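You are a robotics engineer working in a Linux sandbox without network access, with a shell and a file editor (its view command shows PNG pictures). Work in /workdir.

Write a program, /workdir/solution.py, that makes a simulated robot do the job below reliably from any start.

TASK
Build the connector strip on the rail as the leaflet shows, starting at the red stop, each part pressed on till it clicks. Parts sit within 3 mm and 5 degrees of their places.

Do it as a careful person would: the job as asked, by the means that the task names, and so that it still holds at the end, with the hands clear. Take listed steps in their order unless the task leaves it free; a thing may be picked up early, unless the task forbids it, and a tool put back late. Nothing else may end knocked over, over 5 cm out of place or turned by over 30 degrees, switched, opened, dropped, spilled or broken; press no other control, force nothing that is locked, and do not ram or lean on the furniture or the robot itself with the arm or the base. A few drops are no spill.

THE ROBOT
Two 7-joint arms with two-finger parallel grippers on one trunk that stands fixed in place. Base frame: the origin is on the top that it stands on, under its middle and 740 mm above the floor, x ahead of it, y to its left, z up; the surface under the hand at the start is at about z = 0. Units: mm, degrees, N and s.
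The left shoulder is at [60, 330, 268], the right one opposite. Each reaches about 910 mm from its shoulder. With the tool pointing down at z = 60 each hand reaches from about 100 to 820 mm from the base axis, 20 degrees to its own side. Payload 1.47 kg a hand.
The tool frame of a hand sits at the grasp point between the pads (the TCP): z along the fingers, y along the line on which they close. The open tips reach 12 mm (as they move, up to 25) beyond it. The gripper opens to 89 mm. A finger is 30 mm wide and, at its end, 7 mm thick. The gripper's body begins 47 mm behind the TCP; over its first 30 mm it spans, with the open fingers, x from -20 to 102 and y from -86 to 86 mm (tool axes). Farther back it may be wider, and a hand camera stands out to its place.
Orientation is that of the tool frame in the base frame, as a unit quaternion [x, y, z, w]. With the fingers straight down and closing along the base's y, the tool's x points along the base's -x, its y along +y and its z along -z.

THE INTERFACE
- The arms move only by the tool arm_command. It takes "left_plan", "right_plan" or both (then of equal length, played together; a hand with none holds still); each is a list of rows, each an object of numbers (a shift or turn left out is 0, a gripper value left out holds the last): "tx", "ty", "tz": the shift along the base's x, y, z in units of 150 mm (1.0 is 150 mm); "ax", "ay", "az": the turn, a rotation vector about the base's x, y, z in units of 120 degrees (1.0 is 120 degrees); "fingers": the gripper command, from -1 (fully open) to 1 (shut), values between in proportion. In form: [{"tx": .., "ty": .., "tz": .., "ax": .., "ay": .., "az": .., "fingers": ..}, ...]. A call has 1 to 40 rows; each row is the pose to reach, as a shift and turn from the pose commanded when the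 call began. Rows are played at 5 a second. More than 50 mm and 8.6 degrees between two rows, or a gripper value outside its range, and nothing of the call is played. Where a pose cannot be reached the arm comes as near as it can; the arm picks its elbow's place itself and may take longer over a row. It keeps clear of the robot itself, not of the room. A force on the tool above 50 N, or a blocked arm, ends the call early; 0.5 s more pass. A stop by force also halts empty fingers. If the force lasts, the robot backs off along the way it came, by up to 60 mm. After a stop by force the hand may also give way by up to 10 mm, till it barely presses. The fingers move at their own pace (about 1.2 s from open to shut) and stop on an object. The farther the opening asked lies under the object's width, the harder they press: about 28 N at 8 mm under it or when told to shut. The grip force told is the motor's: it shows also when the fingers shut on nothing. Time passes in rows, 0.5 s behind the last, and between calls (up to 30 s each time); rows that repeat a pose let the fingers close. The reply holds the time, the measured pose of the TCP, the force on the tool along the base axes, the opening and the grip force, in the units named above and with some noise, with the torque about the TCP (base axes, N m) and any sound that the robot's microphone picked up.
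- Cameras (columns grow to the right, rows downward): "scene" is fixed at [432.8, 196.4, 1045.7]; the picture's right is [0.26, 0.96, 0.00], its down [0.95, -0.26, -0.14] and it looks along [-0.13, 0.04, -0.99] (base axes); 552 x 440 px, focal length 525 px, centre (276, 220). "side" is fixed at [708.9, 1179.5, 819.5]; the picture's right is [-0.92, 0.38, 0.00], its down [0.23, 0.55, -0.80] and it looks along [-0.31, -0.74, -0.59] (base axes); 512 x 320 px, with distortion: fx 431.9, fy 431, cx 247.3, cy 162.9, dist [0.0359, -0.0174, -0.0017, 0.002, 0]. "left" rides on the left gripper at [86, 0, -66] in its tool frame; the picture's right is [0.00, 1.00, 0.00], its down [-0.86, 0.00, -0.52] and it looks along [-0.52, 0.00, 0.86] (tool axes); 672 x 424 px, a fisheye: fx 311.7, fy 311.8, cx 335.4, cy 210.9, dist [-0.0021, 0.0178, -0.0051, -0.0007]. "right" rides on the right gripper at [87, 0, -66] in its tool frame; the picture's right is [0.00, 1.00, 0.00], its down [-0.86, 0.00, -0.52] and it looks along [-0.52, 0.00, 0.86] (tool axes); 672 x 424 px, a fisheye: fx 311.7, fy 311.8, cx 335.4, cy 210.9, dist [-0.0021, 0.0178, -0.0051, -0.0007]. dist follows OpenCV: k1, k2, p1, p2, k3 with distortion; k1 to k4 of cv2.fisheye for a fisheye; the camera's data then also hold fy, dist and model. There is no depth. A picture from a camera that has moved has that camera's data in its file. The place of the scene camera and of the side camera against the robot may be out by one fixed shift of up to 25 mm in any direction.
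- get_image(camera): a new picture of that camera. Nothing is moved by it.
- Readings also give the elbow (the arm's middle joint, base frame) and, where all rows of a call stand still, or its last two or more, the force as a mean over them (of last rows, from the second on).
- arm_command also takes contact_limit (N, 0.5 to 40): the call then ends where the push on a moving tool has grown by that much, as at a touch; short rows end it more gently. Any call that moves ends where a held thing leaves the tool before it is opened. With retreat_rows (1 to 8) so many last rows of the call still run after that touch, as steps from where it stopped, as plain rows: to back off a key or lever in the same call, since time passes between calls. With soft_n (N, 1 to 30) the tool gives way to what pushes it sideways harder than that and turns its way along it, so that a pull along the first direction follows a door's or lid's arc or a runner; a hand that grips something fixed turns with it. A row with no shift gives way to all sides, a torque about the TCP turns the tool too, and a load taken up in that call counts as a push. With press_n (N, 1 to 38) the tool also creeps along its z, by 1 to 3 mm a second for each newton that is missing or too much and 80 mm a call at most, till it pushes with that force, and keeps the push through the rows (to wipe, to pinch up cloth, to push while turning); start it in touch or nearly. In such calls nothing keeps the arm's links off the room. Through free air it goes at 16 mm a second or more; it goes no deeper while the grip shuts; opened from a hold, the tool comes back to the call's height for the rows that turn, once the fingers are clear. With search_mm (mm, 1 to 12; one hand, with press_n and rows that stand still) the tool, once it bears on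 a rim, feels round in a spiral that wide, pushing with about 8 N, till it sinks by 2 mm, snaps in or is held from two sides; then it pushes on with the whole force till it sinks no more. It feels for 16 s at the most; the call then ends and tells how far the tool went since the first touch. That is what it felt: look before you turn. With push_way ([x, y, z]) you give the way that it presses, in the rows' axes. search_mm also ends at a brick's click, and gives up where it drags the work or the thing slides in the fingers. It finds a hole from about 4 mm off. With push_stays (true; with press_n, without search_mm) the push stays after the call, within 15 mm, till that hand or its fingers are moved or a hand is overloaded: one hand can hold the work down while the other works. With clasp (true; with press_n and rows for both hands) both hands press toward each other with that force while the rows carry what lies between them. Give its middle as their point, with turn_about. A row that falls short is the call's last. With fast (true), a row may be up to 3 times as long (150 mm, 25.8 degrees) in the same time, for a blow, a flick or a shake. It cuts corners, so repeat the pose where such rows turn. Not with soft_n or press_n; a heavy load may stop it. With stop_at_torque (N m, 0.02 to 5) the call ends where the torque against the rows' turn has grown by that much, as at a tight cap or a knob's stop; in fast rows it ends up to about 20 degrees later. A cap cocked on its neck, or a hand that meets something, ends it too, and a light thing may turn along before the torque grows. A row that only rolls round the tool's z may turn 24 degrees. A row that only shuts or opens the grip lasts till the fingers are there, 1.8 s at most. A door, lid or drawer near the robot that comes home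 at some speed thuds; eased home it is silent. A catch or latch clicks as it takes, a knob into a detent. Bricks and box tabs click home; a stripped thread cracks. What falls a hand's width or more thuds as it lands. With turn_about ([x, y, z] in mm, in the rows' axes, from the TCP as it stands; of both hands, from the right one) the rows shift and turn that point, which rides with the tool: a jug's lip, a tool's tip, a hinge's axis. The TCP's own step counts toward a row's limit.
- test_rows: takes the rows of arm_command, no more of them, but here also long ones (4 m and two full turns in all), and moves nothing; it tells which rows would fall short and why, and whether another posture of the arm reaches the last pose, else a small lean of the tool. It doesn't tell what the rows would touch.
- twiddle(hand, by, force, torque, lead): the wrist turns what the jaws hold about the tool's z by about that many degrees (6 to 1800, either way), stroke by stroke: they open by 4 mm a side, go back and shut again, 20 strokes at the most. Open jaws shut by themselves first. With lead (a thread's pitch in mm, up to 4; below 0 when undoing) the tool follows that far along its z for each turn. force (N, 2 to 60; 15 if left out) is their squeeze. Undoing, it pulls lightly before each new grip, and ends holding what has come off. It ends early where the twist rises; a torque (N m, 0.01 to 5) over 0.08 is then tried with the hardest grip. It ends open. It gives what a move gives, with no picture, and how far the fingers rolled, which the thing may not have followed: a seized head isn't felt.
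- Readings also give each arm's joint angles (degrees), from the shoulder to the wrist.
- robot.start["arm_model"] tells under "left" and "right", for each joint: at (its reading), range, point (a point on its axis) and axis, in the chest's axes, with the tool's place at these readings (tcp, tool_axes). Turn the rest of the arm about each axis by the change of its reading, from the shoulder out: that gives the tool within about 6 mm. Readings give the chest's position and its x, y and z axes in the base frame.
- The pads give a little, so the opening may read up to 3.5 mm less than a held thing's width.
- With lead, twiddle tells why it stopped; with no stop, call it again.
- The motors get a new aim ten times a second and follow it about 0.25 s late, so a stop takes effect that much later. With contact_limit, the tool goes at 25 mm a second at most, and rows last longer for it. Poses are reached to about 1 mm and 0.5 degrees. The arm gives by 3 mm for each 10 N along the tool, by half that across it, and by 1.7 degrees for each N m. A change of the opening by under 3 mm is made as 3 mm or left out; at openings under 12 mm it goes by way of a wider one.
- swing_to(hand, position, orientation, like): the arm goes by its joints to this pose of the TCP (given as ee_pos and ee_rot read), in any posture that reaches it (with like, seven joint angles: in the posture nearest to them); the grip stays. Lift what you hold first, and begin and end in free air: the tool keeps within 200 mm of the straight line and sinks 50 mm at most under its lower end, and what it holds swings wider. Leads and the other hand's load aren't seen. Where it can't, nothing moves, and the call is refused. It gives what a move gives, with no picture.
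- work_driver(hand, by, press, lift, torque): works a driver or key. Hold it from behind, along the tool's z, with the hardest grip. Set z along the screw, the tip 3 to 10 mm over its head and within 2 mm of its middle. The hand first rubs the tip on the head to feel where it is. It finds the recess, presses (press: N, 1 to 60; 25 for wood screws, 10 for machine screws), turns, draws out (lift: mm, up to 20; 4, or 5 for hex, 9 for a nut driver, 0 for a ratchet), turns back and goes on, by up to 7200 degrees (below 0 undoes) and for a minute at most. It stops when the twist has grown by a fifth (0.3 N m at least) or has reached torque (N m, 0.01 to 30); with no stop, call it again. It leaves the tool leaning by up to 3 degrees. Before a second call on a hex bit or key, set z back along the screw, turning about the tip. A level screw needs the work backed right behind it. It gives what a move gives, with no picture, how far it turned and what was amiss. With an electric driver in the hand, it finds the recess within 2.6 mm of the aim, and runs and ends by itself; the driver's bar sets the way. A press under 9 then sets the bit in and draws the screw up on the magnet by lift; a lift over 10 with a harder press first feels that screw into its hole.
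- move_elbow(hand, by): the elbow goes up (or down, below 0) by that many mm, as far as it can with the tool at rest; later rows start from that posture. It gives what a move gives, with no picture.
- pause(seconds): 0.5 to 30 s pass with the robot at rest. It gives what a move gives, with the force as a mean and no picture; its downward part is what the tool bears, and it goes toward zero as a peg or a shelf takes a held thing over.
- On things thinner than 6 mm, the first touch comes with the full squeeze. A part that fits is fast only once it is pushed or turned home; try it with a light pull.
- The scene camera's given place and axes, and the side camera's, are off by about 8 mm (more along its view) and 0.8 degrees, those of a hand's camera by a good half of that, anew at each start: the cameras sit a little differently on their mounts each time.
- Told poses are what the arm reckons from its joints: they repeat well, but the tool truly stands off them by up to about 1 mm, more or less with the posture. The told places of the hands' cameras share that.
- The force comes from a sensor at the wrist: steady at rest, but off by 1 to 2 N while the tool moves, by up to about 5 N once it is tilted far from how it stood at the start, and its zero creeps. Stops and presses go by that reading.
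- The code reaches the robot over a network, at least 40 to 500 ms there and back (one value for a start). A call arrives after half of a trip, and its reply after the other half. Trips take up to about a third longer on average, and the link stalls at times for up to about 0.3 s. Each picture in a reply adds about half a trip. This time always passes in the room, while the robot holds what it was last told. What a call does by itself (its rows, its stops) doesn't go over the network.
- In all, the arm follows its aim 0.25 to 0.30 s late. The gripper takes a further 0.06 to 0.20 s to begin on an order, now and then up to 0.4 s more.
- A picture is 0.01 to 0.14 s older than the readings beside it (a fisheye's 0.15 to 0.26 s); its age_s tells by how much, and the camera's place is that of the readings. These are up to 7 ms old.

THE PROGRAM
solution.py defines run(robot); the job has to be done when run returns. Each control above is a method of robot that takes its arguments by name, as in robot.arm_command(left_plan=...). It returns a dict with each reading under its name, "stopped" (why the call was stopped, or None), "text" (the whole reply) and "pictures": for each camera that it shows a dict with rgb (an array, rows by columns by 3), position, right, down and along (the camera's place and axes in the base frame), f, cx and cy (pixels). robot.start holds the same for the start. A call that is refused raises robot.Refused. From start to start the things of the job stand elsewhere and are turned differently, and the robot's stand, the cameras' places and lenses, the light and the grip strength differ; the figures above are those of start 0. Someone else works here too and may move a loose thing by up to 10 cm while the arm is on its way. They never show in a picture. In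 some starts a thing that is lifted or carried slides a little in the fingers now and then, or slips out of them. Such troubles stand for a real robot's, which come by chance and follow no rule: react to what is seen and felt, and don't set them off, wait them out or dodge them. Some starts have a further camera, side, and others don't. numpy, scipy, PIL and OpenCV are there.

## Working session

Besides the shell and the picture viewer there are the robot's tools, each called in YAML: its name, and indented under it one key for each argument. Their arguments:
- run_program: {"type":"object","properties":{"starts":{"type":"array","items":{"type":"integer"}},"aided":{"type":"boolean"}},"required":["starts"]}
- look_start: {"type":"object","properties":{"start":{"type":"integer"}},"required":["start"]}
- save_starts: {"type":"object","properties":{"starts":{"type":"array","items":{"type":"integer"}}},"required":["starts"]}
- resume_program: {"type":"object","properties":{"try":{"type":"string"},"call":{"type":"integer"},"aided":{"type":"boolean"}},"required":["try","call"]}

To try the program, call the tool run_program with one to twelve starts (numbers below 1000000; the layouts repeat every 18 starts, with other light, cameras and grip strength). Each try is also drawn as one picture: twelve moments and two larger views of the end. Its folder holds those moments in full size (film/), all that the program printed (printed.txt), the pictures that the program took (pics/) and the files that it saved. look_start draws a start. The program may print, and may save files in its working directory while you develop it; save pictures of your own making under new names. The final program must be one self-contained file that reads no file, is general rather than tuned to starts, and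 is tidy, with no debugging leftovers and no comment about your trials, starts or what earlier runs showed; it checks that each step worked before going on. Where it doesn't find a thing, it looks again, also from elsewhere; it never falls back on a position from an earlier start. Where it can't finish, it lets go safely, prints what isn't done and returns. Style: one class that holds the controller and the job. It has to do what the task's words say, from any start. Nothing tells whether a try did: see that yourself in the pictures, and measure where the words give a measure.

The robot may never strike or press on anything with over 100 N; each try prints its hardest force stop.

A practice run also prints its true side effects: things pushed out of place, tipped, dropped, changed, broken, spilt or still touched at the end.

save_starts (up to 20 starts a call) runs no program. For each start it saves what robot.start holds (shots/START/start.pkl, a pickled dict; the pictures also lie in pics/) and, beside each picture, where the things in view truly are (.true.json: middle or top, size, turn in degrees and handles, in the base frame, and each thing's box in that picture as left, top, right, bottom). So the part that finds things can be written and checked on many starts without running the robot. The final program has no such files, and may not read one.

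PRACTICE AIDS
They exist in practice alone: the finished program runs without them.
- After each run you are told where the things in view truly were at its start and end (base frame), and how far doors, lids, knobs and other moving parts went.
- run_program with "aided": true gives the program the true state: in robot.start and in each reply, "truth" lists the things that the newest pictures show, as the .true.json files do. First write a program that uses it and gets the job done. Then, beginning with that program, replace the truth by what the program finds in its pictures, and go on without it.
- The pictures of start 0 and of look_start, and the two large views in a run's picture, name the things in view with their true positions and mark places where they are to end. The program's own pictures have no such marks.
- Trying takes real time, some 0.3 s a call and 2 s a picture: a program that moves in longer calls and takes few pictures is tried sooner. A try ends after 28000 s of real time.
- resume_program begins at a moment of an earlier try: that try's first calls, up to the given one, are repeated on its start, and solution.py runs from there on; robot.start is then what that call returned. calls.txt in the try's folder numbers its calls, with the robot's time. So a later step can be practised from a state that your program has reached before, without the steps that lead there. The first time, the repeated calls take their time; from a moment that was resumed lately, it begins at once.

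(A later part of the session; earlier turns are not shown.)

```bash
cd /workdir; cat src/50_handle.py; cat dev/dbg.py dev/ev.sh dev/lg.py dev/pv.py solution.py
```

```text
    # Handling

    def measure_loose(self, hand, part):
        """Measures a loose part from where the hand is, and returns the view."""
        view = self.sight(hand)
        pose, support = fit([self.screened(view, part)], part.kind, part.pose, (5, 5, 0, 0, 0, 8))
        if support < 0.5:
            self.forget(part)
            self.notice(view)
            raise Setback("the part is not where it was")
        part.pose = pose
        return view

    def fit_held(self, hand, view, pose):
        """Fits the held part to a view as it can sink and turn between the pads."""
        tool = self.pose(hand)
        pose, support = fit([view], self.held.kind, tool @ pose, (0.5, 0.3, 4, 0.5, 5, 0.5), tool, 4)
        return np.linalg.inv(tool) @ pose, support

    def measure_held(self, hand, view):
        """Follows a part that hangs plumb by how it shows between the fingers; true if it has slid."""
        held, best = self.held, (0.0, None)
        spots = corners(SHAPES[held.kind].boxes[0])[0]
        before = project(view, carry(self.pose(hand) @ held.seen, spots))
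        for drop in (0, 4, 8, 12):
            seen, support = self.fit_held(hand, view, shift(0, 0, drop) @ held.seen)
            slide = seen @ np.linalg.inv(held.seen)
            if np.abs(project(view, carry(self.pose(hand) @ seen, spots)) - before).max() < 4:
                support, slide = support + 0.12, None
            best = max(best, (support, slide), key=lambda result: result[0])
        support, slide = best
        if slide is None or support < max(0.5, 0.75 * held.support):
            return False
        held.seen, held.pose = slide @ held.seen, slide @ held.pose
        return True

    def is_clear(self, station, goal, things):
        """Whether the open hand keeps off some things on its way down to a pose."""
        poses = np.array([shift(station.away * share) @ goal for share in (0, 0.1, 0.25, 0.5, 1)])
        return not len(things) or self.hand_room(poses, station.grip.width + GAPE, things).min() > 0

    def pick(self, part, station):
        """Takes up a loose part with the station's grip; false if there is no way to it."""
        hand, grip = station.hand, station.grip
        self.use(hand)
        self.set_fingers(hand, grip.width + GAPE)
        if not self.travel(hand, station.joints):
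            return False
        part.pose = station.place
        self.notice(self.measure_loose(hand, part), part)
        if not self.is_clear(station, part.pose @ grip.tool, self.others(part)):
            raise Setback("something lies in the way of the fingers")
        self.move(hand, shift(0.5 * station.away) @ part.pose @ grip.tool)
        self.measure_loose(hand, part)
        goal = part.pose @ grip.tool
        self.settle(hand, shift(0.5 * station.away) @ goal, 0.7)
        if not self.move(hand, goal, 5, rest=1, contact_limit=6):
            part.inspected = False
            raise Setback("the fingers touched something on their way down")
        self.settle(hand, goal, 0.6)
        self.set_fingers(hand, 0)
        self.forget(part)
        if not -4.5 < self.opening(hand) - grip.width < 2:
            self.set_fingers(hand, max(grip.width, self.opening(hand)) + GAPE)
            raise Setback("the fingers missed the part")
        tool = self.pose(hand)
        pose = shift((goal[:3, 3] - tool[:3, 3]) @ tool[:3, :3] * (1, 0, 1)) @ np.linalg.inv(grip.tool)
        self.held = Record(kind=part.kind, width=grip.width, pose=pose, seen=None)
        if min(pose[2, 2], tool[2, 2], key=abs) < -0.995:
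            self.held.seen, self.held.support = self.fit_held(hand, self.sight(hand), pose)
        self.drive(hand, station.away, step=12)
        return True

    def let_go(self, hand):
        """Opens the fingers and lifts them clear."""
        width, self.held = self.held.width, None
        self.set_fingers(hand, width + GAPE)
        self.drive(hand, UP * HOVER, step=15)

    def tips(self, hand):
        """The pose of the held part."""
        return self.pose(hand) @ self.held.pose

    def holding_at(self, place):
        """The tool pose that has the held part at a pose."""
        return place @ np.linalg.inv(self.held.pose)

    def deliveries(self, hand, places, spare):
        """Stations for bringing the part, as it now lies in the fingers, to these poses."""
        grip = Record(tool=np.linalg.inv(self.held.pose), width=self.held.width, cost=0.0)
        return self.holds(hand, places, [grip], None, spare)

    def deliver(self, station):
        """Carries the held part over its next place, and makes sure that it can go down there."""
        hand, place, spare = station.hand, station.place, station.spare
        stations = [station]
        for _ in range(4):
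            station = self.visit(stations)
            if station is None:
                break
            view = self.sight(hand)
            if self.held.seen is not None and self.measure_held(hand, view):
                stations = self.deliveries(hand, [place], spare)
                continue
            self.notice(view)
            others, outer = self.others(None), carry(place, EDGES[self.held.kind][0])
            if not self.is_clear(station, self.holding_at(place), others) or (
                    len(others) and distance(outer, others).min() < 0):
                raise Setback("something lies at the part's next place")
            return
        raise Setback("there is no way to the part's next place")

    def set_down(self, hand, place):
        """Lowers the held part till it, or a finger, touches the bench."""
        self.move(hand, shift(UP * 25) @ self.holding_at(place), 20)
        free = self.force(hand)[2]
        if not self.move(hand, shift(UP * 4) @ self.holding_at(place), 5, rest=1, contact_limit=6):
            if self.tips(hand)[2, 3] > place[2, 3] + 20:
                raise Setback("the part touched something on its way down")
        for by in (3.5, 1.2, 1.2, 1.2, 1.2, 2, 2, 2):
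            self.drive(hand, -UP * by, step=2, rest=1)
            if self.force(hand)[2] > free + 1.2:
                break

    def put(self, station):
        """Sets the held part down on the bench or lets it drop into the holder."""
        hand, place = station.hand, station.place
        if station.spare:
            self.enter_slot(hand, place, station.spare)
        else:
            self.set_down(hand, place)
        self.loose.append(Record(kind=self.held.kind, pose=place, mark=1.0, reach=150.0, inspected=True))
        self.let_go(hand)

    def enter_slot(self, hand, place, spare):
        """Lowers the held part's pins into their slots, feeling round for them if need be."""
        self.move(hand, shift(UP * 24) @ self.holding_at(place), 15)
        self.sight(hand)
        rings = [(0, 0)] + [(radius, angle) for radius, count in ((1.2, 6), (2.3, 10))
                            for angle in np.linspace(0, 360, count, endpoint=False)]
        for radius, angle in rings:
            aim = self.holding_at(place @ turn("z", angle) @ shift(radius) @ turn("z", -angle))
            self.settle(hand, shift(UP * 14.5) @ aim, 0.3)
            free = self.force(hand)[2]
            for _ in range(3):
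                height = self.tips(hand)[2, 3] - place[2, 3]
                self.drive(hand, -UP * min(height - spare, 4.5 if height > 13 else 2.5), step=1.5, rest=1)
                if self.force(hand)[2] > free + 4:
                    break
            if self.tips(hand)[2, 3] < place[2, 3] + 8.5:
                return
            self.drive(hand, UP * 5, step=3)
        raise Setback("the pins did not find their slots")

    def enter_rail(self, hand, place):
        """Lowers the held part beside its neighbour till its feet straddle the rail, and
        slides it up to the neighbour."""
        along, across = self.rail[:3, 0], self.rail[:3, 1]
        self.settle(hand, shift(UP * 65 + along * 3.5) @ self.holding_at(place), 0.8)
        if not self.drive(hand, UP * -51, step=5, contact_limit=7):
            raise Setback("the part touched something on its way down")
        aside, free = 0.0, self.force(hand)
        for _ in range(6):
            self.settle(hand, shift(UP * 12 + along * 3 + across * aside) @ self.holding_at(place), 0.3)
            self.drive(hand, UP * -7.5, step=1.5, rest=2)
            if self.tips(hand)[2, 3] < place[2, 3] + 6.3:
                break
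            force, torque = self.force(hand) - free, np.array(self.now[hand + "_torque"]) * 1000
            lever = self.pose(hand)[2, 3] - self.tips(hand)[2, 3]
            aside += 1.1 * np.sign(torque @ along - lever * (force @ across))
            self.drive(hand, UP * 7.5, step=3)
        else:
            raise Setback("the feet did not go over the rail")
        for by in (1.8, 1, 1, 1, 1, 1):
            self.drive(hand, -along * by, step=1, rest=1)
            if (self.force(hand) - free) @ along > 1.2:
                break

    def press(self, hand):
        """Presses down by steps till a click is heard, and eases off; true if there was one."""
        for _ in range(10):
            load = self.force(hand)[2]
            if self.clicked or load > HARDEST_PRESS - 3:
                break
            self.drive(hand, -UP * min(3.0, (HARDEST_PRESS - load) / STIFFNESS), step=1, rest=2)
        self.drive(hand, UP * max(0.0, self.force(hand)[2] - 2) / STIFFNESS, step=4, rest=2)
        return self.clicked

    def fasten(self, station):
        """Presses the held part home and lets go of it."""
        hand, place = station.hand, self.seat(self.done)
        place = max((place, place @ turn("z", 180)), key=lambda pose: pose[:3, 0] @ station.place[:3, 0])
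        self.clicked = False
        if place[2, 3] > RAIL[5]:
            self.enter_slot(hand, place, 5)
        else:
            self.enter_rail(hand, place)
        if not self.press(hand):
            raise Setback("the part did not click")
        self.done += 1
        self.let_go(hand)

    # Recovery

    def back_off(self, hand):
        """Lifts the hand out from between things, by the way that has the most room."""
        pose, opening, things = self.pose(hand), self.opening(hand), self.obstacles(hand, at_once=True)
        if pose[2, 3] > 150 and self.hand_room(pose, opening, things) > 20:
            return
        ways = HOVER * np.array([UP, 0.3 * UP - 0.75 * pose[:3, 2], -pose[:3, 2]])
        rooms = [min(10.0, self.hand_room(np.array([shift(way * share) @ pose for share in (0.3, 0.6, 1)]),
                                          opening, things).min()) for way in ways]
        self.drive(hand, ways[np.argmax(rooms)], step=10, contact_limit=20)

    def set_aside(self, hand):
        """Lets go of the held part just over a clear spot of the bench, as it hangs."""
        part = self.tips(hand)
        balls = self.hand_balls(self.held.width + GAPE, self.held)
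        lowest = (carry(self.pose(hand), balls[:, :3])[:, 2] - balls[:, 3]).min()
        rest = shift(-part[0, 3], -part[1, 3], 1 - lowest) @ part
        for count in (40, 200):
            places = [place.pose for place in self.free_places(None, rest, part[:3, 3], count)]
            stations = self.deliveries(hand, places, 0.0)
            for station in stations:
                station.cost += np.linalg.norm(station.place[:2, 3] - part[:2, 3]) / 150
            station = self.visit(stations)
            if station is not None:
                self.set_down(hand, station.place)
                return self.let_go(hand)
        raise Setback("there is no way to put the part down")

    def recover(self):
        """Gets the hand clear and empty, and looks for the parts that are not accounted for."""
        hand = self.working
        self.back_off(hand)
        if self.held is not None:
            self.set_aside(hand)
        self.set_fingers(hand, FULL_OPENING)
        self.survey(self.pose(hand)[:3, 3] * (1, 1, 0))

    # The job

    def carry_out(self, part, options):
        """Does the best of the planned transfers that the arm has a way to."""
        for option in options[:5]:
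            if self.pick(part, option.pick):
                put = option.put
                self.remember(put.target)
                self.deliver(put)
                return self.put(put) if put.target.then else self.fasten(put)
        raise Setback("there is no way to the part")

    def step_of(self, kind):
        """The last step that takes a part of this kind."""
        return max(step for step, (other, _, _) in enumerate(STEPS) if other == kind)

    def clear_tight_spots(self):
        """Moves the parts that the growing strip would shut in."""
        for part in list(self.loose):
            if self.may_lean(part):
                self.inspect(part)
            step = self.step_of(part.kind)
            strip = self.strip(0, step)
            picks = self.picks(part, seating_grips(part.kind) + handling_grips(part.kind))
            free = [pick for pick in picks if self.hand_room(
                np.array([shift(pick.away * share) @ pick.pose for share in (0, 0.25, 0.5, 1)]),
                pick.grip.width + GAPE, strip).min() > 4]
            if picks and not free:
                self.carry_out(part, self.plan(part, step))

    def advance(self):
        """Brings a part of the next step's kind one transfer nearer to its seat."""
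        kind, seat = STEPS[self.done][0], self.seat(self.done)
        parts = sorted((part for part in self.loose if part.kind == kind), key=lambda part: (
            part.reach > 150, np.linalg.norm(middle_of(part) - seat[:3, 3])))
        if not parts:
            raise Setback(f"no {kind} was found")
        for part in parts:
            if self.may_lean(part):
                self.inspect(part)
            options = self.plan(part, self.done)
            if options:
                return self.carry_out(part, options)
        raise Setback(f"the {kind} cannot be reached")

    def prepare(self):
        """Finds the fixtures and the parts."""
        self.find_rail()
        hand = max(HANDS, key=lambda hand: len(self.viewpoints(hand, carry(self.rail, (80, 40, 0)), (240,), (0, 25))))
        self.use(hand)
        views = self.find_holder(hand)
        kind = "partition plate"
        self.loose.append(Record(kind=kind, pose=self.slot(kind), mark=1.0, reach=100.0, inspected=True))
        for view in views:
            self.notice(view)
        self.survey(self.rail[:3, 3])
"""development wrapper: logs calls, prints a trace, and draws what was found"""
import sys,time,pickle; sys.path[:0]=['/workdir','/workdir/dev']
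import main; from main import *
from rec import Rec
np.set_printoptions(precision=2,suppress=True,linewidth=190)
def P(T):
    return '%s rv%s'%(np.round(T[:3,3],1),np.round(Rotation.from_matrix(T[:3,:3]).as_rotvec(degrees=True),1))
def extra(r):
    return [l for l in r['text'].split('\n') if not l.startswith(('left_','right_','chest','time_s','stops so far','left joints','right joints'))]
class Dbg(StripBuilder):
    def __init__(s,robot): super().__init__(Rec(robot)); s.t0=time.time(); s.base=0
    def say(s,*a): print('[%d t%.0f r%.0f]'%(s.robot._n+s.base,s.now['time_s'],time.time()-s.t0),*a)
    def act(s,control,**kw):
        try: return super().act(control,**kw)
        finally:
            e=[l[:110] for l in extra(s.now) if 'changed by as much' not in l]
            if e: s.say(control,e)
    def picture(s,camera,picture=None):
        if picture is None:
            r=s.robot.get_image(camera=camera); picture=r['pictures'][camera]; TRUTH[:]=r.get('truth') or []
        return super().picture(camera,picture)
    def st(s,h,tag=''):
        Ri=np.linalg.inv(s.rail); p=Ri@s.pose(h)@(s.held.pose if s.held else np.eye(4))
        s.say(tag,'at',p[:3,3].round(1),'F',(Ri[:3,:3]@s.force(h)).round(1),'T',(Ri[:3,:3]@np.array(s.now[h+'_torque'])).round(2))
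    def drive(s,h,*a,**k):
        r=super().drive(h,*a,**k); f=sys._getframe(1).f_code.co_name
        if f in s.TRACE: s.st(h,'   '+f)
        return r
    TRACE=('press','enter_rail','enter_slot')
    def carry_out(s,part,options):
        s.dump()
        if options:
            o=options[0]; t=o.put.target; tl=lambda G:np.degrees(np.arccos(np.clip(-G[2,2],-1,1)))
            s.say('STEP',s.done,part.kind,'seat' if t.then is None else 'stand' if t.then.then is None else 'lay',o.pick.hand,'%.0f>%.0f'%(tl(o.pick.pose),tl(o.put.pose)),middle_of(part).round(),o.put.place[:3,3].round())
        return super().carry_out(part,options)
    def inspect(s,part):
        super().inspect(part); s.say('inspected',part.kind,middle_of(part).round(1),'n',part.pose[:3,1].round(2))
    def calibrate(s,h):
        super().calibrate(h)
        V=[Record(**{k:(x.astype(np.uint8) if k=='rgb' else x) for k,x in vars(v).items() if k not in('shares','screens')}) for v in LASTCAL[0]]
        if SAVECAL: pickle.dump(dict(views=V,mount=s.mounts[h],rail=s.rail_by_hand[h],tool=s.pose(h),opening=s.opening(h)),open('cal_%s.pkl'%h,'wb'))
        s.say(len(V),'calibrated',h,P(s.mounts[h]),'rail',P(s.rail_by_hand[h]))
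    def forget(s,p):
        f=sys._getframe(1).f_code.co_name
        if f!='pick': s.say('   forget',f,p.kind,middle_of(p).round())
        super().forget(p)
    def record(s,p):
        old=[q for q in s.loose if q.kind==p.kind and np.linalg.norm(middle_of(q)-middle_of(p))<4]
        if s.surveyed and not old: s.say('   record',p.kind,middle_of(p).round(),'mark %.2f reach %.0f'%(p.mark,p.reach))
        super().record(p)
    def measure_held(s,h,v):
        a=s.held.pose; r=super().measure_held(h,v)
        if r: s.say('   SLID',P(s.held.pose@np.linalg.inv(a)))
        return r
    def loop(s,limit=4,until=13):
        n=0; bad=False
        while s.done<until and n<limit:
            try:
                if bad: s.recover()
                bad=False; s.advance()
            except Setback as e:
                s.say('SETBACK',e); s.dump(); n+=1; bad=True
    def show(s):
        for p in s.loose: s.say('  ',p.kind,middle_of(p).round(1),'u',p.pose[:3,2].round(2),'mark %.2f reach %.0f'%(p.mark,p.reach))
    def dump(s,name=None,**more):
        name='state_%03d'%(s.robot._n+s.base); pass
        pickle.dump({**{k:v for k,v in s.__dict__.items() if k not in('robot','now','base','t0')},**more},open(name+'.pkl','wb'))
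_adj=main.adjust_mount
def adj(*a):
    r=_adj(*a); LASTCAL[:]=[a[0],a[1]]; return r
LASTCAL=[]
main.adjust_mount=adj
_loc=main.locate
def loc(v,g,a,sp,r):
    o=_loc(v,g,a,sp,r)
    if sp[0]>25: print('   locate',sp,P(o[0]),'%.2f'%o[1])
    return o
main.locate=loc
_fit=main.fit
SAVECAL=0; FITLOG=[]; VERB=0; TRUTH=[]
def fit_(views,kind,pose,freedom,axes=np.eye(4),reach=6.0):
    o=_fit(views,kind,pose,freedom,axes,reach)
    if sys._getframe(1).f_code.co_name not in('match_blob',) and sys._getframe(2).f_code.co_name!='measure_held':
        v=views[0]; im=cv2.resize(np.clip(v.rgb,0,255).astype(np.uint8)[:,:,::-1],None,fx=3,fy=3,interpolation=cv2.INTER_CUBIC)
        for T,c in((pose,(0,255,255)),(o[0],(255,0,255))):
            px=project(v,carry(T,outline(v,kind,T)[0]))
            for p in px: cv2.circle(im,tuple(np.rint(p*3+1).astype(int).tolist()),1,c,-1)
        c=(project(v,carry(o[0],(0,0,SHAPES[kind].height/2)))*3).astype(int); r=300
        im=cv2.copyMakeBorder(im,r,r,r,r,0); c=np.clip(c,0,np.array(im.shape[1::-1])-2*r)
        n=len(FITLOG); FITLOG.append(0); cv2.imwrite('fit%03d.jpg'%n,im[c[1]:c[1]+2*r,c[0]:c[0]+2*r])
        d=np.linalg.inv(pose)@o[0]; mid=np.array([0,0,SHAPES[kind].height/2])
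        err=''
        if TRUTH:
            m=carry(o[0],mid); t=min(TRUTH,key=lambda t:np.linalg.norm(np.array(t['centre'])-m)); err='err %s was %s'%((o[0][:3,:3].T@(m-t['centre'])).round(1),(o[0][:3,:3].T@(carry(pose,mid)-t['centre'])).round(1))
        if sys._getframe(1).f_code.co_name[0]!='<' and (o[1]<0.7 or np.linalg.norm(carry(d,mid)-mid)>1.5 or VERB or err): print('   fit%03d'%n,err,sys._getframe(1).f_code.co_name,kind,'d',(carry(d,mid)-mid).round(1),'rv',Rotation.from_matrix(d[:3,:3]).as_rotvec(degrees=True).round(1),'sup %.2f'%o[1])
    return o
main.fit=fit_
def restore(b,f,call):
    d=pickle.load(open(f,'rb')); d.pop('t0',0); b.__dict__.update(d); b.base=call
#!/bin/bash
# events of a run: dev/ev.sh 024_start37 [from to]
f=/workdir/runs/$1/trace.txt; [ -f $f ] || f=/workdir/runs/$1/printed.txt
grep -E "STEP|SETBACK|SLID|forget|record|pop|stopped|inspected|Error|END|NOTE" $f | awk -v a=${2:-0} -v b=${3:-99999} '{n=substr($1,2)+0; if(n>=a&&n<=b)print}' | sed -E "s/ t[0-9]+ r[0-9]+\]/]/; s/; the commanded.*//; s/\(the readings.*//; s/ +/ /g; s/ terminal//; s/\. / /g; s/\.\]/]/g" | cut -c1-130
import sys; sys.path[:0]=['/workdir/dev']
from rec import load
import numpy as np,glob
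run=glob.glob('/workdir/runs/%03d_*'%int(sys.argv[1]) if '_' not in sys.argv[1] else '/workdir/runs/'+sys.argv[1])[0]
L=load(run); base=0
calls=open(run+'/calls.txt').read().split('\n'); tot=len([c for c in calls if c[:1].isdigit()]); base=tot-(len(L)-1)
a,b=int(sys.argv[2]),int(sys.argv[3]); h=sys.argv[4]
for n,name,kw,r,t in L:
    k=n+base
    if not a<=k<=b: continue
    if isinstance(r,str): print(k,name,'REFUSED',r[:200]); continue
    if name=='get_image': print(k,name); continue
    rows=kw.get(h+'_plan'); d=''
    if rows: q=rows[-1]; d='%d rows %s %s'%(len(rows),np.round([q['tx']*150,q['ty']*150,q['tz']*150],1),{k:v for k,v in kw.items() if 'plan' not in k})
    e=[l[:90] for l in r['text'].split('\n') if not l.startswith(('left_','right_','chest','time_s'))]
    print(k,name[:5],d,r[h+'_ee_pos'],r[h+'_wrist_force'],r[h+'_opening'],e or '')
"""python dev/pv.py RUN scale crop(x0,y0,x1,y1|-) calls... : the pictures taken at or before these printed call numbers"""
import sys; sys.path[:0]=['/workdir/dev']
from rv import *
from mont import mont
run=rundir(sys.argv[1] if '_' in sys.argv[1] else int(sys.argv[1])); P=pics(run)
from rec import load
base=int(os.environ.get('BASE',0)) if (os:=__import__('os')) else 0
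F=[[p for p in P if p[0]+base<=int(c)][-1][2] for c in sys.argv[4:]]
crop=None if sys.argv[3]=='-' else tuple(map(int,sys.argv[3].split(',')))
s=float(sys.argv[2]); w=(crop[2]-crop[0] if crop else 672)*s
mont(F,'/workdir/tmp/a.png',min(len(F),int(1500//w)),s,crop=crop)
import sys; sys.path.insert(0,'/workdir/dev')
from dbg import *
def run(robot):
    b=Dbg(robot)
    try:
        b.prepare(); b.say('WANTED',b.wanted()); b.clear_tight_spots(); b.loop(9,13)
    except Exception:
        import traceback; traceback.print_exc(file=sys.stdout); b.dump()
    b.say('END',b.done)
    for i in range(70): print()
```

```bash
cd /workdir; cat dev/rec.py dev/ed.py dev/rv.py dev/pics.py dev/sim.py tmp/t7.py tmp/d1.py; ls runs | tail -20; ls runs/024_start40
```

```text
import pickle,time
class Rec:
    """logs every call and reply (without pixels) to log.pkl"""
    def __init__(s,robot):
        s._r=robot; s.Refused=robot.Refused; s.start=robot.start; s._f=open('log.pkl','wb'); s._n=0; s._put('start',{},robot.start)
    def _put(s,name,kw,r):
        if isinstance(r,dict):
            r=dict(r); r['pictures']={c:{k:v for k,v in p.items() if k!='rgb'} for c,p in r.get('pictures',{}).items()}
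        pickle.dump((s._n,name,kw,r,time.time()),s._f); s._f.flush()
    def __getattr__(s,name):
        def call(**kw):
            s._n+=1
            try: r=getattr(s._r,name)(**kw)
            except s.Refused as e:
                s._put(name,kw,str(e)); raise
            s._put(name,kw,r); return r
        return call
def load(run):
    out=[]
    with open(f'{run}/log.pkl','rb') as f:
        while True:
            try: out.append(pickle.load(f))
            except EOFError: return out
def sub(f,old,new):
    f='/workdir/'+f; s=open(f).read(); assert s.count(old)==1,(f,s.count(old),old); open(f,'w').write(s.replace(old,new))
def cut(f,start,end,new):
    """replace from start up to (not including) end"""
    f='/workdir/'+f; s=open(f).read(); a=s.index(start); b=s.index(end,a+1) if end else len(s); open(f,'w').write(s[:a]+new+s[b:])
"""rebuild a view of a run: b,v=review(run,call)"""
import sys; sys.path[:0]=['/workdir/dev']
from sim import *
from pics import pics
import glob,re
def rundir(r): return glob.glob('/workdir/runs/%03d_*'%r)[0] if isinstance(r,int) else '/workdir/runs/'+r
def state(r,call):
    run=rundir(r); S=sorted(glob.glob(run+'/state_*.pkl'),key=lambda f:int(re.findall(r'(\d+)\.pkl',f)[0]))
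    f=([f for f in S if int(re.findall(r'(\d+)\.pkl',f)[0])<=call] or S[:1])[-1]
    b=StripBuilder(Fake(0)); b.__dict__.update(pickle.load(open(f,'rb'))); return b
def review(r,call,b=None):
    run=rundir(r); b=b or state(r,call)
    from rec import load
    tot=sum(c[:1].isdigit() for c in open(run+'/calls.txt')); base=tot-(len(load(run))-1)
    n,now,f=[p for p in pics(run) if p[0]+base<=call][-1]
    b.now=now; h=f.split('_')[-1][:-4]
    if h in b.rail_by_hand: b.rail=b.rail_by_hand[h]; b.working=h
    return b,b.picture(h,loadpic(f))
PAL=np.array([(90,120,20),(200,200,200),(255,80,0),(0,200,60),(0,255,255),(0,140,255),(60,110,180),(0,0,255),(0,0,0),(255,0,255)],np.uint8)
def bgr(v): return np.clip(v.rgb,0,255).astype(np.uint8)[:,:,::-1].copy()
def draw(im,v,kind,pose,c=(255,0,255)):
    cs,_=cv2.findContours(silhouette(v,kind,pose).astype(np.uint8),cv2.RETR_LIST,cv2.CHAIN_APPROX_NONE); cv2.drawContours(im,cs,-1,c,1)
import glob
from rec import load
def pics(run):
    """[(log index, readings, picture file)] in order"""
    L=load(run); F=sorted(f for f in glob.glob(run+'/pics/*.png') if '/000_' not in f); out=[]; now=L[0][3]
    G=[]
    for n,name,kw,r,t in L:
        if name=='get_image': G.append((n,now))
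        elif not isinstance(r,str): now=r
    return [(n,now,f) for (n,now),f in zip(G[::-1],F[::-1])][::-1]
"""offline scenes from the saved truth"""
import sys,pickle; sys.path[:0]=['/workdir','/workdir/dev','/workdir/tmp']
from main import *
from tr import truth
np.set_printoptions(precision=2,suppress=True,linewidth=170)
class Fake:
    Refused=type('Refused',(Exception,),{})
    def __init__(s,i): s.start=pickle.load(open(f'/workdir/shots/{i}/start.pkl','rb'))
def fixtures(b,T):
    p=[t for t in T if t['name']=='partition plate'][0]; yaw=(p['yaw']+180)%-180
    P=shift(*p['centre'][:2])@turn('z',yaw)
    b.rail=P@shift(-115.7,-95.5); b.holder=shift(201.5,95.5)
    l=[t for t in T if t['name']=='leaflet'][0]
    b.leaflet=shift(*l['centre'][:2])@turn('z',l['yaw'])@shift(0,-96)
import json
def loadpic(f):
    f=f[:-4] if f.endswith('.png') else f
    d=json.load(open(f+'.json')); d['rgb']=cv2.imread(f+'.png')[:,:,::-1].copy(); return d
def tri(obs):
    A=np.zeros((3,3));b=np.zeros(3)
    for v,uv in obs:
        d=rays(v,uv); M=np.eye(3)-np.outer(d,d); A+=M; b+=M@v.pose[:3,3]
    return np.linalg.solve(A,b)
def ortho(v,T,w,h,res):
    a=(np.arange(int(w/res))+.5)*res-w/2; b=-((np.arange(int(h/res))+.5)*res-h/2)
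    G=np.stack([*np.meshgrid(a,b),np.zeros((len(b),len(a)))],-1)
    uv=project(v,carry(T,G)).astype(np.float32)
    return np.clip(cv2.remap(v.rgb,uv[...,0],uv[...,1],cv2.INTER_CUBIC),0,255).astype(np.uint8)[:,:,::-1].copy()

VERBOSE=1
KIND=lambda t: t['name'] if t['name']!='plug-in bridge' else ('red bridge' if max(t['size'])>35 else 'blue bridge')
def scene(i,flip=0,rng=np.random.default_rng(1)):
    """builder with the true layout (head direction guessed), arms parked"""
    b=StripBuilder(Fake(i)); T=truth(i); fixtures(b,T); b.surveyed=True; b.now=dict(b.now)
    def trav(h,q):
        p=b.route(h,q)
        if p is None:
            if VERBOSE: print('   fail',h,np.degrees(b.joints(h)).round(),'>',np.degrees(q).round(),b.arm_room(h,np.array([b.joints(h),q]),b.opening(h),b.obstacles(h,at_once=True),b.held))
            return False
        b.trails[h]+=[b.joints(h)]+p[:-1]; b.legs=getattr(b,'legs',0)+len(p)
        b.now[h+'_joint angles']=np.degrees(q); P=tool_poses(b.arms[h],q)[0]; b.now[h+'_ee_pos']=P[:3,3]; b.now[h+'_ee_rot']=Rotation.from_matrix(P[:3,:3]).as_quat(); return True
    b.travel=trav; b.mounts={h:np.eye(4) for h in HANDS}; b.rail_by_hand={h:b.rail for h in HANDS}
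    for t in T:
        if t['name']=='leaflet': continue
        k=KIND(t); f=SHAPES[k]
        if k=='partition plate': pose=b.slot(k)
        elif t['centre'][2]>20: pose=shift(*t['centre'][:2])@turn('z',t['yaw'])
        else: pose=shift(*t['centre'][:2])@turn('z',t['yaw']+90+(-90 if 'bridge' in k else 180 if k=='marker tag' else 0)+flip*rng.uniform(0,360))@resting_poses(k)[0]
        b.loose.append(Record(kind=k,pose=pose,mark=1,reach=300,inspected=True))
    for h in HANDS:
        q,_=solve_joints(b.arms[h],shift(0,0,370-b.pose(h)[2,3])@b.pose(h),b.joints(h)); b.now[h+'_joint angles']=np.degrees(q[0])
    b.choose_parking(); b.use('left')
    return b
import sys,time; sys.path[:0]=['dev']
from sim import *
tilt=lambda s:np.degrees(np.arccos(np.clip(-s.pose[2,2],-1,1)))
for i in map(int,sys.argv[1:]):
    b=scene(i); print('layout',i,len(b.loose)); t0=time.time(); N=0
    for st,(kind,_,_) in enumerate(STEPS):
        c=[p for p in b.loose if p.kind==kind]
        if not c: print('  missing',kind); b.done+=1; continue
        part=c[0]; line=str(part.pose[:2,3].round())
        for n in range(5):
            t=time.time(); opts=b.plan(part,st); dt=time.time()-t
            if not opts: line+=' NOPLAN'; break
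            ok=False
            for o in opts[:4]:
                pick,put=o.pick,o.put
                b.use(pick.hand); b.now[pick.hand+'_opening']=pick.grip.width+GAPE
                if not b.travel(pick.hand,pick.joints): line+=' (no way to pick)'; continue
                b.forget(part); b.held=Record(kind=kind,pose=np.linalg.inv(pick.grip.tool)); b.now[pick.hand+'_opening']=pick.grip.width
                ok=b.travel(pick.hand,put.joints); b.held=None; b.loose.append(part)
                if ok: break
                line+=' (no way to put)'
            if not ok: line+=' STUCK'; break
            stage='seat' if put.target.then is None else 'stand' if put.target.then.then is None else 'lay'; N+=1
            b.remember(put.target)
            line+=' | %s %s %.0f>%.0f c%.1f %.0f+%.0fs'%(stage,pick.hand[0],tilt(pick),tilt(put),o.cost,dt,time.time()-t-dt)
            part.pose=put.place
            if stage=='seat': break
        print('  ',kind[:5],line,flush=True); b.forget(part); b.done+=1
    print('  time %.0f legs %d picks %d'%(time.time()-t0,b.legs,N))
import sys; sys.path[:0]=['/workdir/dev']
from rv import *
from rec import load
def at(run,call):
    b=state(run,call); L=load('runs/'+run); b.now=[r for n,_,_,r,_ in L if n<=call and not isinstance(r,str) and 'left_ee_pos' in r][-1]; return b,L
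for run,call in (('024_start39',73),('024_start37',113),('024_start37',164),('024_start40',452),('024_start40',479),('024_start45',561)):
    b,L=at(run,call); h=b.working
    print(run,call,h,np.degrees(b.joints(h)).round(),b.pose(h)[:3,3])
    for n,name,kw,r,t in L[call-4:call+1]:
        if name=='swing_to': print('  ',n,np.round(kw['position']),np.round(kw['like']),r if isinstance(r,str) else r[h+'_joint angles'])
        else: print('  ',n,name)
022_start20
022_start21
022_start22
022_start23
022_start24
022_start25
022_start26
022_start27
022_start28
022_start29
022_start30
022_start31
023_start24
023_start38
024_start37
024_start39
024_start40
024_start41
024_start45
024_start46
calls.txt
film
film.png
fit000.jpg
fit001.jpg
fit002.jpg
fit003.jpg
fit004.jpg
fit005.jpg
fit006.jpg
fit007.jpg
fit008.jpg
fit009.jpg
fit010.jpg
fit011.jpg
fit012.jpg
fit013.jpg
fit014.jpg
fit015.jpg
fit016.jpg
fit017.jpg
fit018.jpg
fit019.jpg
fit020.jpg
fit021.jpg
fit022.jpg
fit023.jpg
fit024.jpg
fit025.jpg
fit026.jpg
fit027.jpg
fit028.jpg
fit029.jpg
fit030.jpg
fit031.jpg
fit032.jpg
fit033.jpg
fit034.jpg
fit035.jpg
fit036.jpg
fit037.jpg
fit038.jpg
fit039.jpg
fit040.jpg
fit041.jpg
fit042.jpg
fit043.jpg
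fit044.jpg
fit045.jpg
fit046.jpg
fit047.jpg
fit048.jpg
fit049.jpg
fit050.jpg
fit051.jpg
fit052.jpg
fit053.jpg
fit054.jpg
fit055.jpg
fit056.jpg
fit057.jpg
fit058.jpg
fit059.jpg
fit060.jpg
fit061.jpg
fit062.jpg
fit063.jpg
fit064.jpg
fit065.jpg
fit066.jpg
fit067.jpg
fit068.jpg
fit069.jpg
fit070.jpg
fit071.jpg
fit072.jpg
fit073.jpg
fit074.jpg
fit075.jpg
fit076.jpg
fit077.jpg
fit078.jpg
fit079.jpg
fit080.jpg
fit081.jpg
fit082.jpg
fit083.jpg
fit084.jpg
fit085.jpg
fit086.jpg
fit087.jpg
fit088.jpg
fit089.jpg
fit090.jpg
fit091.jpg
fit092.jpg
fit093.jpg
fit094.jpg
fit095.jpg
fit096.jpg
fit097.jpg
log.pkl
pics
printed.txt
solution.py
state_051.pkl
state_100.pkl
state_130.pkl
state_143.pkl
state_145.pkl
state_168.pkl
state_190.pkl
state_222.pkl
state_243.pkl
state_273.pkl
state_296.pkl
state_327.pkl
state_365.pkl
state_376.pkl
state_381.pkl
state_400.pkl
state_439.pkl
state_452.pkl
state_467.pkl
state_479.pkl
state_494.pkl
state_507.pkl
state_522.pkl
state_534.pkl
state_549.pkl
state_568.pkl
state_607.pkl
state_625.pkl
state_646.pkl
state_682.pkl
state_703.pkl
state_724.pkl
state_760.pkl
state_780.pkl
state_804.pkl
state_849.pkl
state_872.pkl
state_912.pkl
state_925.pkl
state_936.pkl
state_944.pkl
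state_955.pkl
state_964.pkl
```

```bash
cd /workdir; dev/ev.sh 024_start40 | tail -40; grep -n "press\b" runs/024_start40/printed.txt | head -60
```

```text
[376] arm_command ['stopped in row 7 (right hand): the held thing left the tool
[376] SETBACK the part slipped out of the fingers
[381] record neutral [402 158 8] mark 0.94 reach 323
[381] STEP 5 neutral stand right 30>60 [402 158 8] [617 226 0]
[400] STEP 5 neutral seat left 0>0 [617 226 26] [279 214 17]
[439] STEP 6 neutral stand left 30>60 [492 199 8] [421 162 0]
[452] SETBACK there is no way to the part's next place
[467] record neutral [473 207 8] mark 0.93 reach 330
[467] STEP 6 neutral stand left 30>60 [473 207 8] [421 162 0]
[479] SETBACK there is no way to the part's next place
[494] record neutral [543 177 7] mark 0.90 reach 339
[494] STEP 6 neutral stand left 30>60 [543 177 7] [421 162 0]
[507] SETBACK there is no way to the part's next place
[522] record neutral [582 231 8] mark 0.89 reach 334
[522] STEP 6 neutral stand left 30>60 [582 231 8] [421 162 0]
[534] SETBACK there is no way to the part's next place
[549] record neutral [616 197 8] mark 0.89 reach 326
[549] STEP 6 neutral stand left 30>60 [616 197 8] [485 213 0]
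[568] STEP 6 neutral seat right 0>0 [485 213 26] [269 205 16]
[607] STEP 7 earth lay right 15>15 [376 69 7] [456 145 8]
[625] STEP 7 earth stand right 30>60 [432 136 8] [ 59 155 0]
[646] STEP 7 earth seat right 0>0 [ 59 155 26] [257 193 17]
[682] STEP 8 earth lay right 15>15 [333 20 8] [456 145 8]
[703] STEP 8 earth stand right 30>60 [432 136 8] [ 59 155 0]
[724] STEP 8 earth seat right 0>0 [ 59 155 26] [247 182 17]
[760] STEP 9 end clamp lay right 15>15 [100 74 6] [118 95 6]
[780] STEP 9 end clamp stand right 60>30 [139 90 6] [411 94 0]
[804] STEP 9 end clamp seat right 0>0 [411 94 22] [237 172 17]
[849] inspected red bridge [387.7 286.9 6.7] n [0.29 0.04 0.96]
[849] STEP 10 red bridge lay right 2>15 [388 287 7] [126 93 4]
[872] STEP 10 red bridge stand left 60>30 [139 90 4] [229 26 3]
[912] STEP 10 red bridge seat right 0>0 [229 26 16] [305 241 55]
[925] SETBACK the fingers touched something on their way down
[936] inspected red bridge [228.4 24.4 16 ] n [ 0.7 -0.72 0.02]
[936] STEP 10 red bridge seat right 1>0 [228 24 16] [304 239 56]
[944] SETBACK the fingers touched something on their way down
[955] inspected red bridge [228.5 23.7 15.5] n [ 0.69 -0.72 0.04]
[955] STEP 10 red bridge seat right 2>0 [229 24 15] [304 239 56]
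[964] SETBACK the fingers touched something on their way down
[964] END 10
23:[125 t181 r214]    press at [-62.8   0.4  20.5] F [ 6.4 -0.9  6.2] T [-0.02 -0.15  0.1 ]
24:[126 t183 r217]    press at [-62.8   0.4  20.2] F [ 8.5 -4.  14.4] T [-0.18 -0.15  0.1 ]
26:[127 t184 r220]    press at [-62.4   0.1  19.2] F [ 9.9 -6.5 19.9] T [-0.21 -0.23  0.08]
27:[128 t186 r222]    press at [-62.5   0.1  19.2] F [5.8 0.4 3.7] T [ 0.01 -0.13  0.06]
47:[215 t311 r354]    press at [-49.1   0.   20.4] F [6.2 0.4 3.6] T [-0.01 -0.14 -0.04]
48:[216 t313 r357]    press at [-49.1   0.2  20.3] F [ 8.2 -2.8 11.9] T [-0.11 -0.14 -0.02]
49:[217 t315 r360]    press at [-49.2   0.2  20.2] F [10.  -6.2 20.2] T [-0.26 -0.2   0.  ]
50:[218 t316 r364]    press at [-49.2   0.1  20. ] F [11.9 -9.6 28.5] T [-0.42 -0.15  0.01]
52:[219 t318 r367]    press at [-48.9   0.1  18.9] F [ 13.6 -13.2  35. ] T [-0.3  -0.1   0.05]
53:[220 t319 r370]    press at [-48.8   0.   18.9] F [ 6.9 -1.   6.5] T [-0.03 -0.1   0.01]
65:[268 t383 r447]    press at [-33.3  -0.   19.9] F [ 1.3 -1.1  5.9] T [-0.07 -0.06 -0.04]
66:[269 t385 r450]    press at [-33.2   0.1  19.8] F [ 3.8 -2.3 11.3] T [-0.11 -0.18 -0.05]
68:[270 t386 r453]    press at [-33.3  -0.1  19. ] F [ 5.8 -5.4 17.7] T [-0.21 -0.13 -0.02]
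69:[271 t388 r455]    press at [-33.2  -0.   19. ] F [ 1.6 -2.2  6.6] T [-0.09 -0.01 -0.01]
80:[320 t454 r537]    press at [-16.8   0.2  20.3] F [ 4.4 -3.5  6.6] T [-0.16 -0.22 -0.1 ]
81:[321 t456 r540]    press at [-16.8   0.3  20.2] F [ 5.5 -5.8 12.5] T [-0.32 -0.22 -0.1 ]
82:[322 t458 r543]    press at [-17.4   0.3  20.1] F [ 4.2 -9.1 19.9] T [-0.44 -0.13 -0.1 ]
83:[323 t459 r547]    press at [-18.    0.3  20. ] F [  6.6 -10.3  26.9] T [-0.59 -0.09 -0.04]
85:[324 t461 r550]    press at [-17.4   0.3  18.7] F [  9.4 -16.6  33.5] T [-0.59 -0.1   0.07]
86:[325 t462 r553]    press at [-17.2   0.2  18.7] F [ 3.7 -5.2  8. ] T [-0.35 -0.13  0.02]
98:[358 t510 r608]    press at [-10.6  -0.8  19.7] F [ 4.7 -0.8  3.6] T [-0.13 -0.34  0.  ]
99:[359 t511 r611]    press at [-10.9  -0.7  19.6] F [ 4.2 -1.1  6.3] T [-0.08 -0.3   0.  ]
100:[360 t513 r614]    press at [-11.3  -0.8  19.5] F [ 7.7  0.4 11.7] T [-0.08 -0.31 -0.01]
101:[361 t514 r617]    press at [-11.4  -0.9  19.4] F [10.9  1.7 16.8] T [-0.05 -0.36 -0.01]
103:[362 t516 r620]    press at [-11.   -1.2  18.6] F [13.9  2.9 20.6] T [-0.07 -0.28  0.  ]
104:[363 t517 r622]    press at [-11.   -1.4  18.6] F [7.2 0.3 9.9] T [-0.14 -0.14  0.  ]
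123:[433 t622 r733]    press at [ 1.1  0.  20.5] F [ 5.4 -0.4  6.4] T [-0.13 -0.26 -0.05]
124:[434 t623 r736]    press at [ 1.   0.4 20.4] F [ 4.2 -3.7 14. ] T [-0.25 -0.15 -0.04]
125:[435 t625 r739]    press at [ 0.7  0.4 20.3] F [ 4.7 -7.4 22.4] T [-0.42 -0.1  -0.02]
127:[436 t626 r741]    press at [ 0.4  0.2 19.2] F [  6.5 -10.3  29.1] T [-0.52 -0.06  0.02]
128:[437 t628 r744]    press at [ 0.4  0.  19.2] F [2.8 1.8 3.2] T [-0.14 -0.03  0.  ]
162:[600 t851 r987]    press at [15.6 -0.7 20.9] F [ 6.7 -0.8  4. ] T [-0.05 -0.11  0.07]
163:[601 t852 r990]    press at [15.5 -0.8 20.8] F [9.8 0.7 9.4] T [-0.01 -0.15  0.12]
164:[602 t854 r993]    press at [15.5 -0.8 20.8] F [12.9  2.1 14.9] T [ 0.03 -0.21  0.11]
165:[603 t855 r996]    press at [15.6 -0.9 20.6] F [16.   3.4 20.4] T [ 0.08 -0.28  0.11]
167:[604 t857 r999]    press at [16.  -0.7 19.7] F [18.3  4.7 24.1] T [ 0.09 -0.29  0.09]
168:[605 t858 r1002]    press at [16.  -0.8 19.7] F [11.   1.4 11.4] T [ 0.02 -0.16  0.1 ]
183:[674 t956 r1112]    press at [32.6 -0.7 20.1] F [ 2.1 -1.4  1.3] T [-0.04 -0.25  0.02]
184:[675 t957 r1114]    press at [32.7 -0.6 20. ] F [5.2 0.4 7.7] T [ 0.06 -0.37  0.01]
185:[676 t959 r1117]    press at [32.5 -0.7 19.9] F [ 6.5  0.4 12.7] T [ 0.08 -0.39  0.  ]
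186:[677 t960 r1120]    press at [32.2 -0.8 19.8] F [ 9.8  2.3 18.7] T [ 0.13 -0.38 -0.01]
187:[678 t962 r1124]    press at [32.2 -0.8 19.7] F [11.9  3.6 22.8] T [ 0.14 -0.36  0.  ]
189:[679 t964 r1127]    press at [32.8 -0.6 18.6] F [16.1  5.6 26.9] T [-0.09 -0.19  0.01]
190:[680 t965 r1129]    press at [32.8 -0.6 18.6] F [ 9.8  1.  13.6] T [-0.01 -0.16 -0.02]
204:[753 t1067 r1225]    press at [48.1 -0.4 19.9] F [ 2.8 -1.1  1.2] T [-0.02 -0.22  0.06]
205:[754 t1068 r1227]    press at [48.  -0.4 19.8] F [6.1 0.7 8.1] T [ 0.05 -0.32  0.04]
206:[755 t1070 r1229]    press at [47.7 -0.5 19.7] F [ 8.9  2.3 13.9] T [ 0.09 -0.31  0.02]
207:[756 t1072 r1232]    press at [47.6 -0.7 19.7] F [ 9.3  2.8 18.5] T [ 0.12 -0.35  0.02]
209:[757 t1073 r1235]    press at [47.4 -0.7 19.6] F [12.4  4.4 24.6] T [ 0.19 -0.37  0.01]
210:[758 t1074 r1237]    press at [48.  -0.5 18.7] F [ 8.6  1.8 10.3] T [-0.01 -0.15 -0.01]
225:[832 t1175 r1342]    press at [61.  -0.2 19.8] F [ 0.  -1.3  1.9] T [-0.07 -0.13  0.03]
226:[833 t1176 r1344]    press at [61.  -0.3 19.7] F [ 2.3 -0.7  7.4] T [-0.06 -0.14  0.07]
227:[834 t1178 r1346]    press at [60.9 -0.3 19.6] F [ 5.   0.8 13.7] T [ 0.01 -0.25  0.05]
228:[835 t1180 r1349]    press at [60.5 -0.4 19.4] F [ 8.   2.4 20. ] T [ 0.09 -0.26  0.02]
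230:[836 t1181 r1351]    press at [60.8 -0.7 18.6] F [11.1  4.5 24.7] T [-0.04 -0.27 -0.01]
231:[837 t1182 r1354]    press at [60.9 -0.6 18.6] F [ 3.3 -0.1  9.4] T [-0.06 -0.14  0.02]
```

View /workdir/runs/024_start40/film.png

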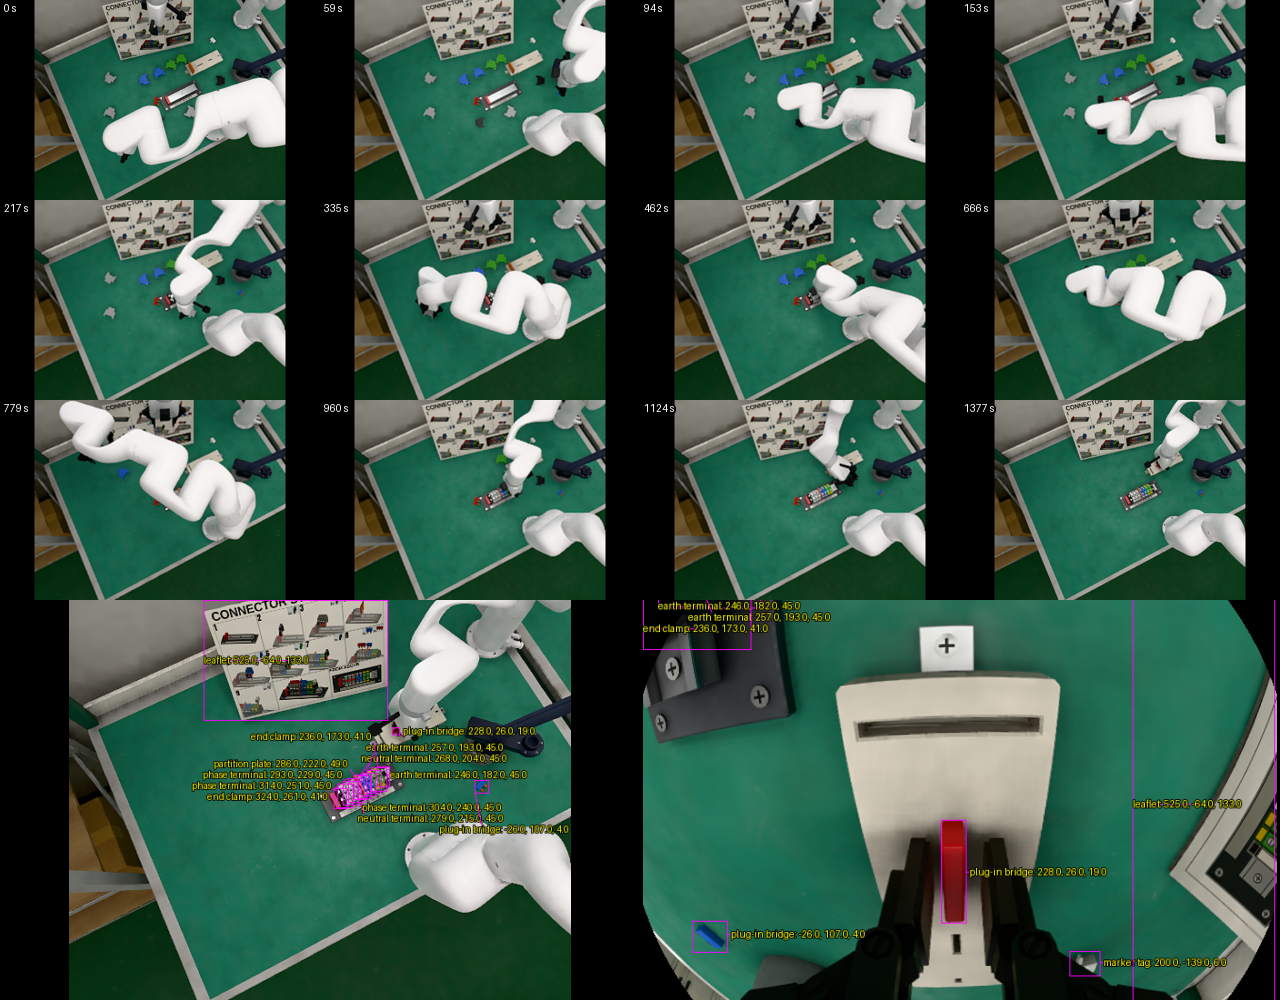

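```bash
cd /workdir; ls tmp/*.png | head -50; ls runs/024_start40/pics | wc -l; grep -c . runs/024_start40/calls.txt; sed -n '/^\[872/,/^\[964/p' runs/024_start40/printed.txt | cut -c1-200
```

```text
tmp/a.png
tmp/b.png
tmp/c.png
tmp/sc0.png
tmp/sc1.png
tmp/sc2.png
tmp/u0right.png
tmp/u14left.png
tmp/u14right.png
tmp/u1left.png
288
961
[872 t1230 r1403] STEP 10 red bridge stand left 60>30 [139.  90.   4.] [229.  26.   3.]
   fit080 err [ 0.8 -0.   1.4] was [ 0.1 -0.   0.5] measure_loose red bridge d [ 0.7 -0.   1. ] rv [-0.   0.2  0. ] sup 0.85
   fit081 err [ 0.8 -0.   1.2] was [ 0.7 -0.   1.4] measure_loose red bridge d [ 0.1 -0.  -0.3] rv [-0.   0.2 -0. ] sup 0.86
[908 t1288 r1463]    enter_slot at [171.   98.1  13.1] F [-0.8  0.4  1.3] T [ 0.04 -0.11  0.03]
[909 t1289 r1464]    enter_slot at [170.8  97.9  11.1] F [-1.1  1.8  1.6] T [ 0.11 -0.09  0.04]
[910 t1290 r1466]    enter_slot at [171.7  97.6  10. ] F [-0.5 -0.9  7.9] T [ 0.01 -0.05  0.02]
[912 t1293 r1468] STEP 10 red bridge seat right 0>0 [229.  26.  16.] [305. 241.  55.]
   fit082 err [-0.1  1.5 -2.7] was [-0.7  0.3 -2.7] measure_loose red bridge d [ 0.6  1.3 -0. ] rv [-0.   0.  -0.9] sup 0.92
   fit083 err [ 0.2  1.8 -2.7] was [-0.1  1.5 -2.7] measure_loose red bridge d [ 0.2  0.3 -0. ] rv [-0.  0.  0.] sup 0.93
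[925 t1316 r1486] SETBACK the fingers touched something on their way down
[936 t1334 r1503] inspected red bridge [228.4  24.4  16. ] n [ 0.7  -0.72  0.02]
[936 t1334 r1503] STEP 10 red bridge seat right 1>0 [228.  24.  16.] [304. 239.  56.]
   fit089 err [ 0.1  1.6 -3. ] was [ 0.9  1.4 -3. ] measure_loose red bridge d [-0.8  0.2 -0. ] rv [ 0.  -0.  -0.2] sup 0.87
   fit090 err [ 0.4  1.6 -3. ] was [ 0.1  1.6 -3. ] measure_loose red bridge d [0.3 0.  0. ] rv [-0.   0.   0.2] sup 0.95
[944 t1346 r1513] SETBACK the fingers touched something on their way down
[955 t1364 r1529] inspected red bridge [228.5  23.7  15.5] n [ 0.69 -0.72  0.04]
[955 t1364 r1529] STEP 10 red bridge seat right 2>0 [229.  24.  15.] [304. 239.  56.]
   fit096 err [ 0.8  1.6 -3.6] was [ 1.2  1.9 -3.6] measure_loose red bridge d [-0.4 -0.3  0. ] rv [-0.  0.  0.] sup 0.97
   fit097 err [ 0.8  1.8 -3.6] was [ 0.8  1.5 -3.6] measure_loose red bridge d [-0.   0.2 -0. ] rv [-0.   0.   0.1] sup 0.97
[964 t1377 r1540] SETBACK the fingers touched something on their way down
```

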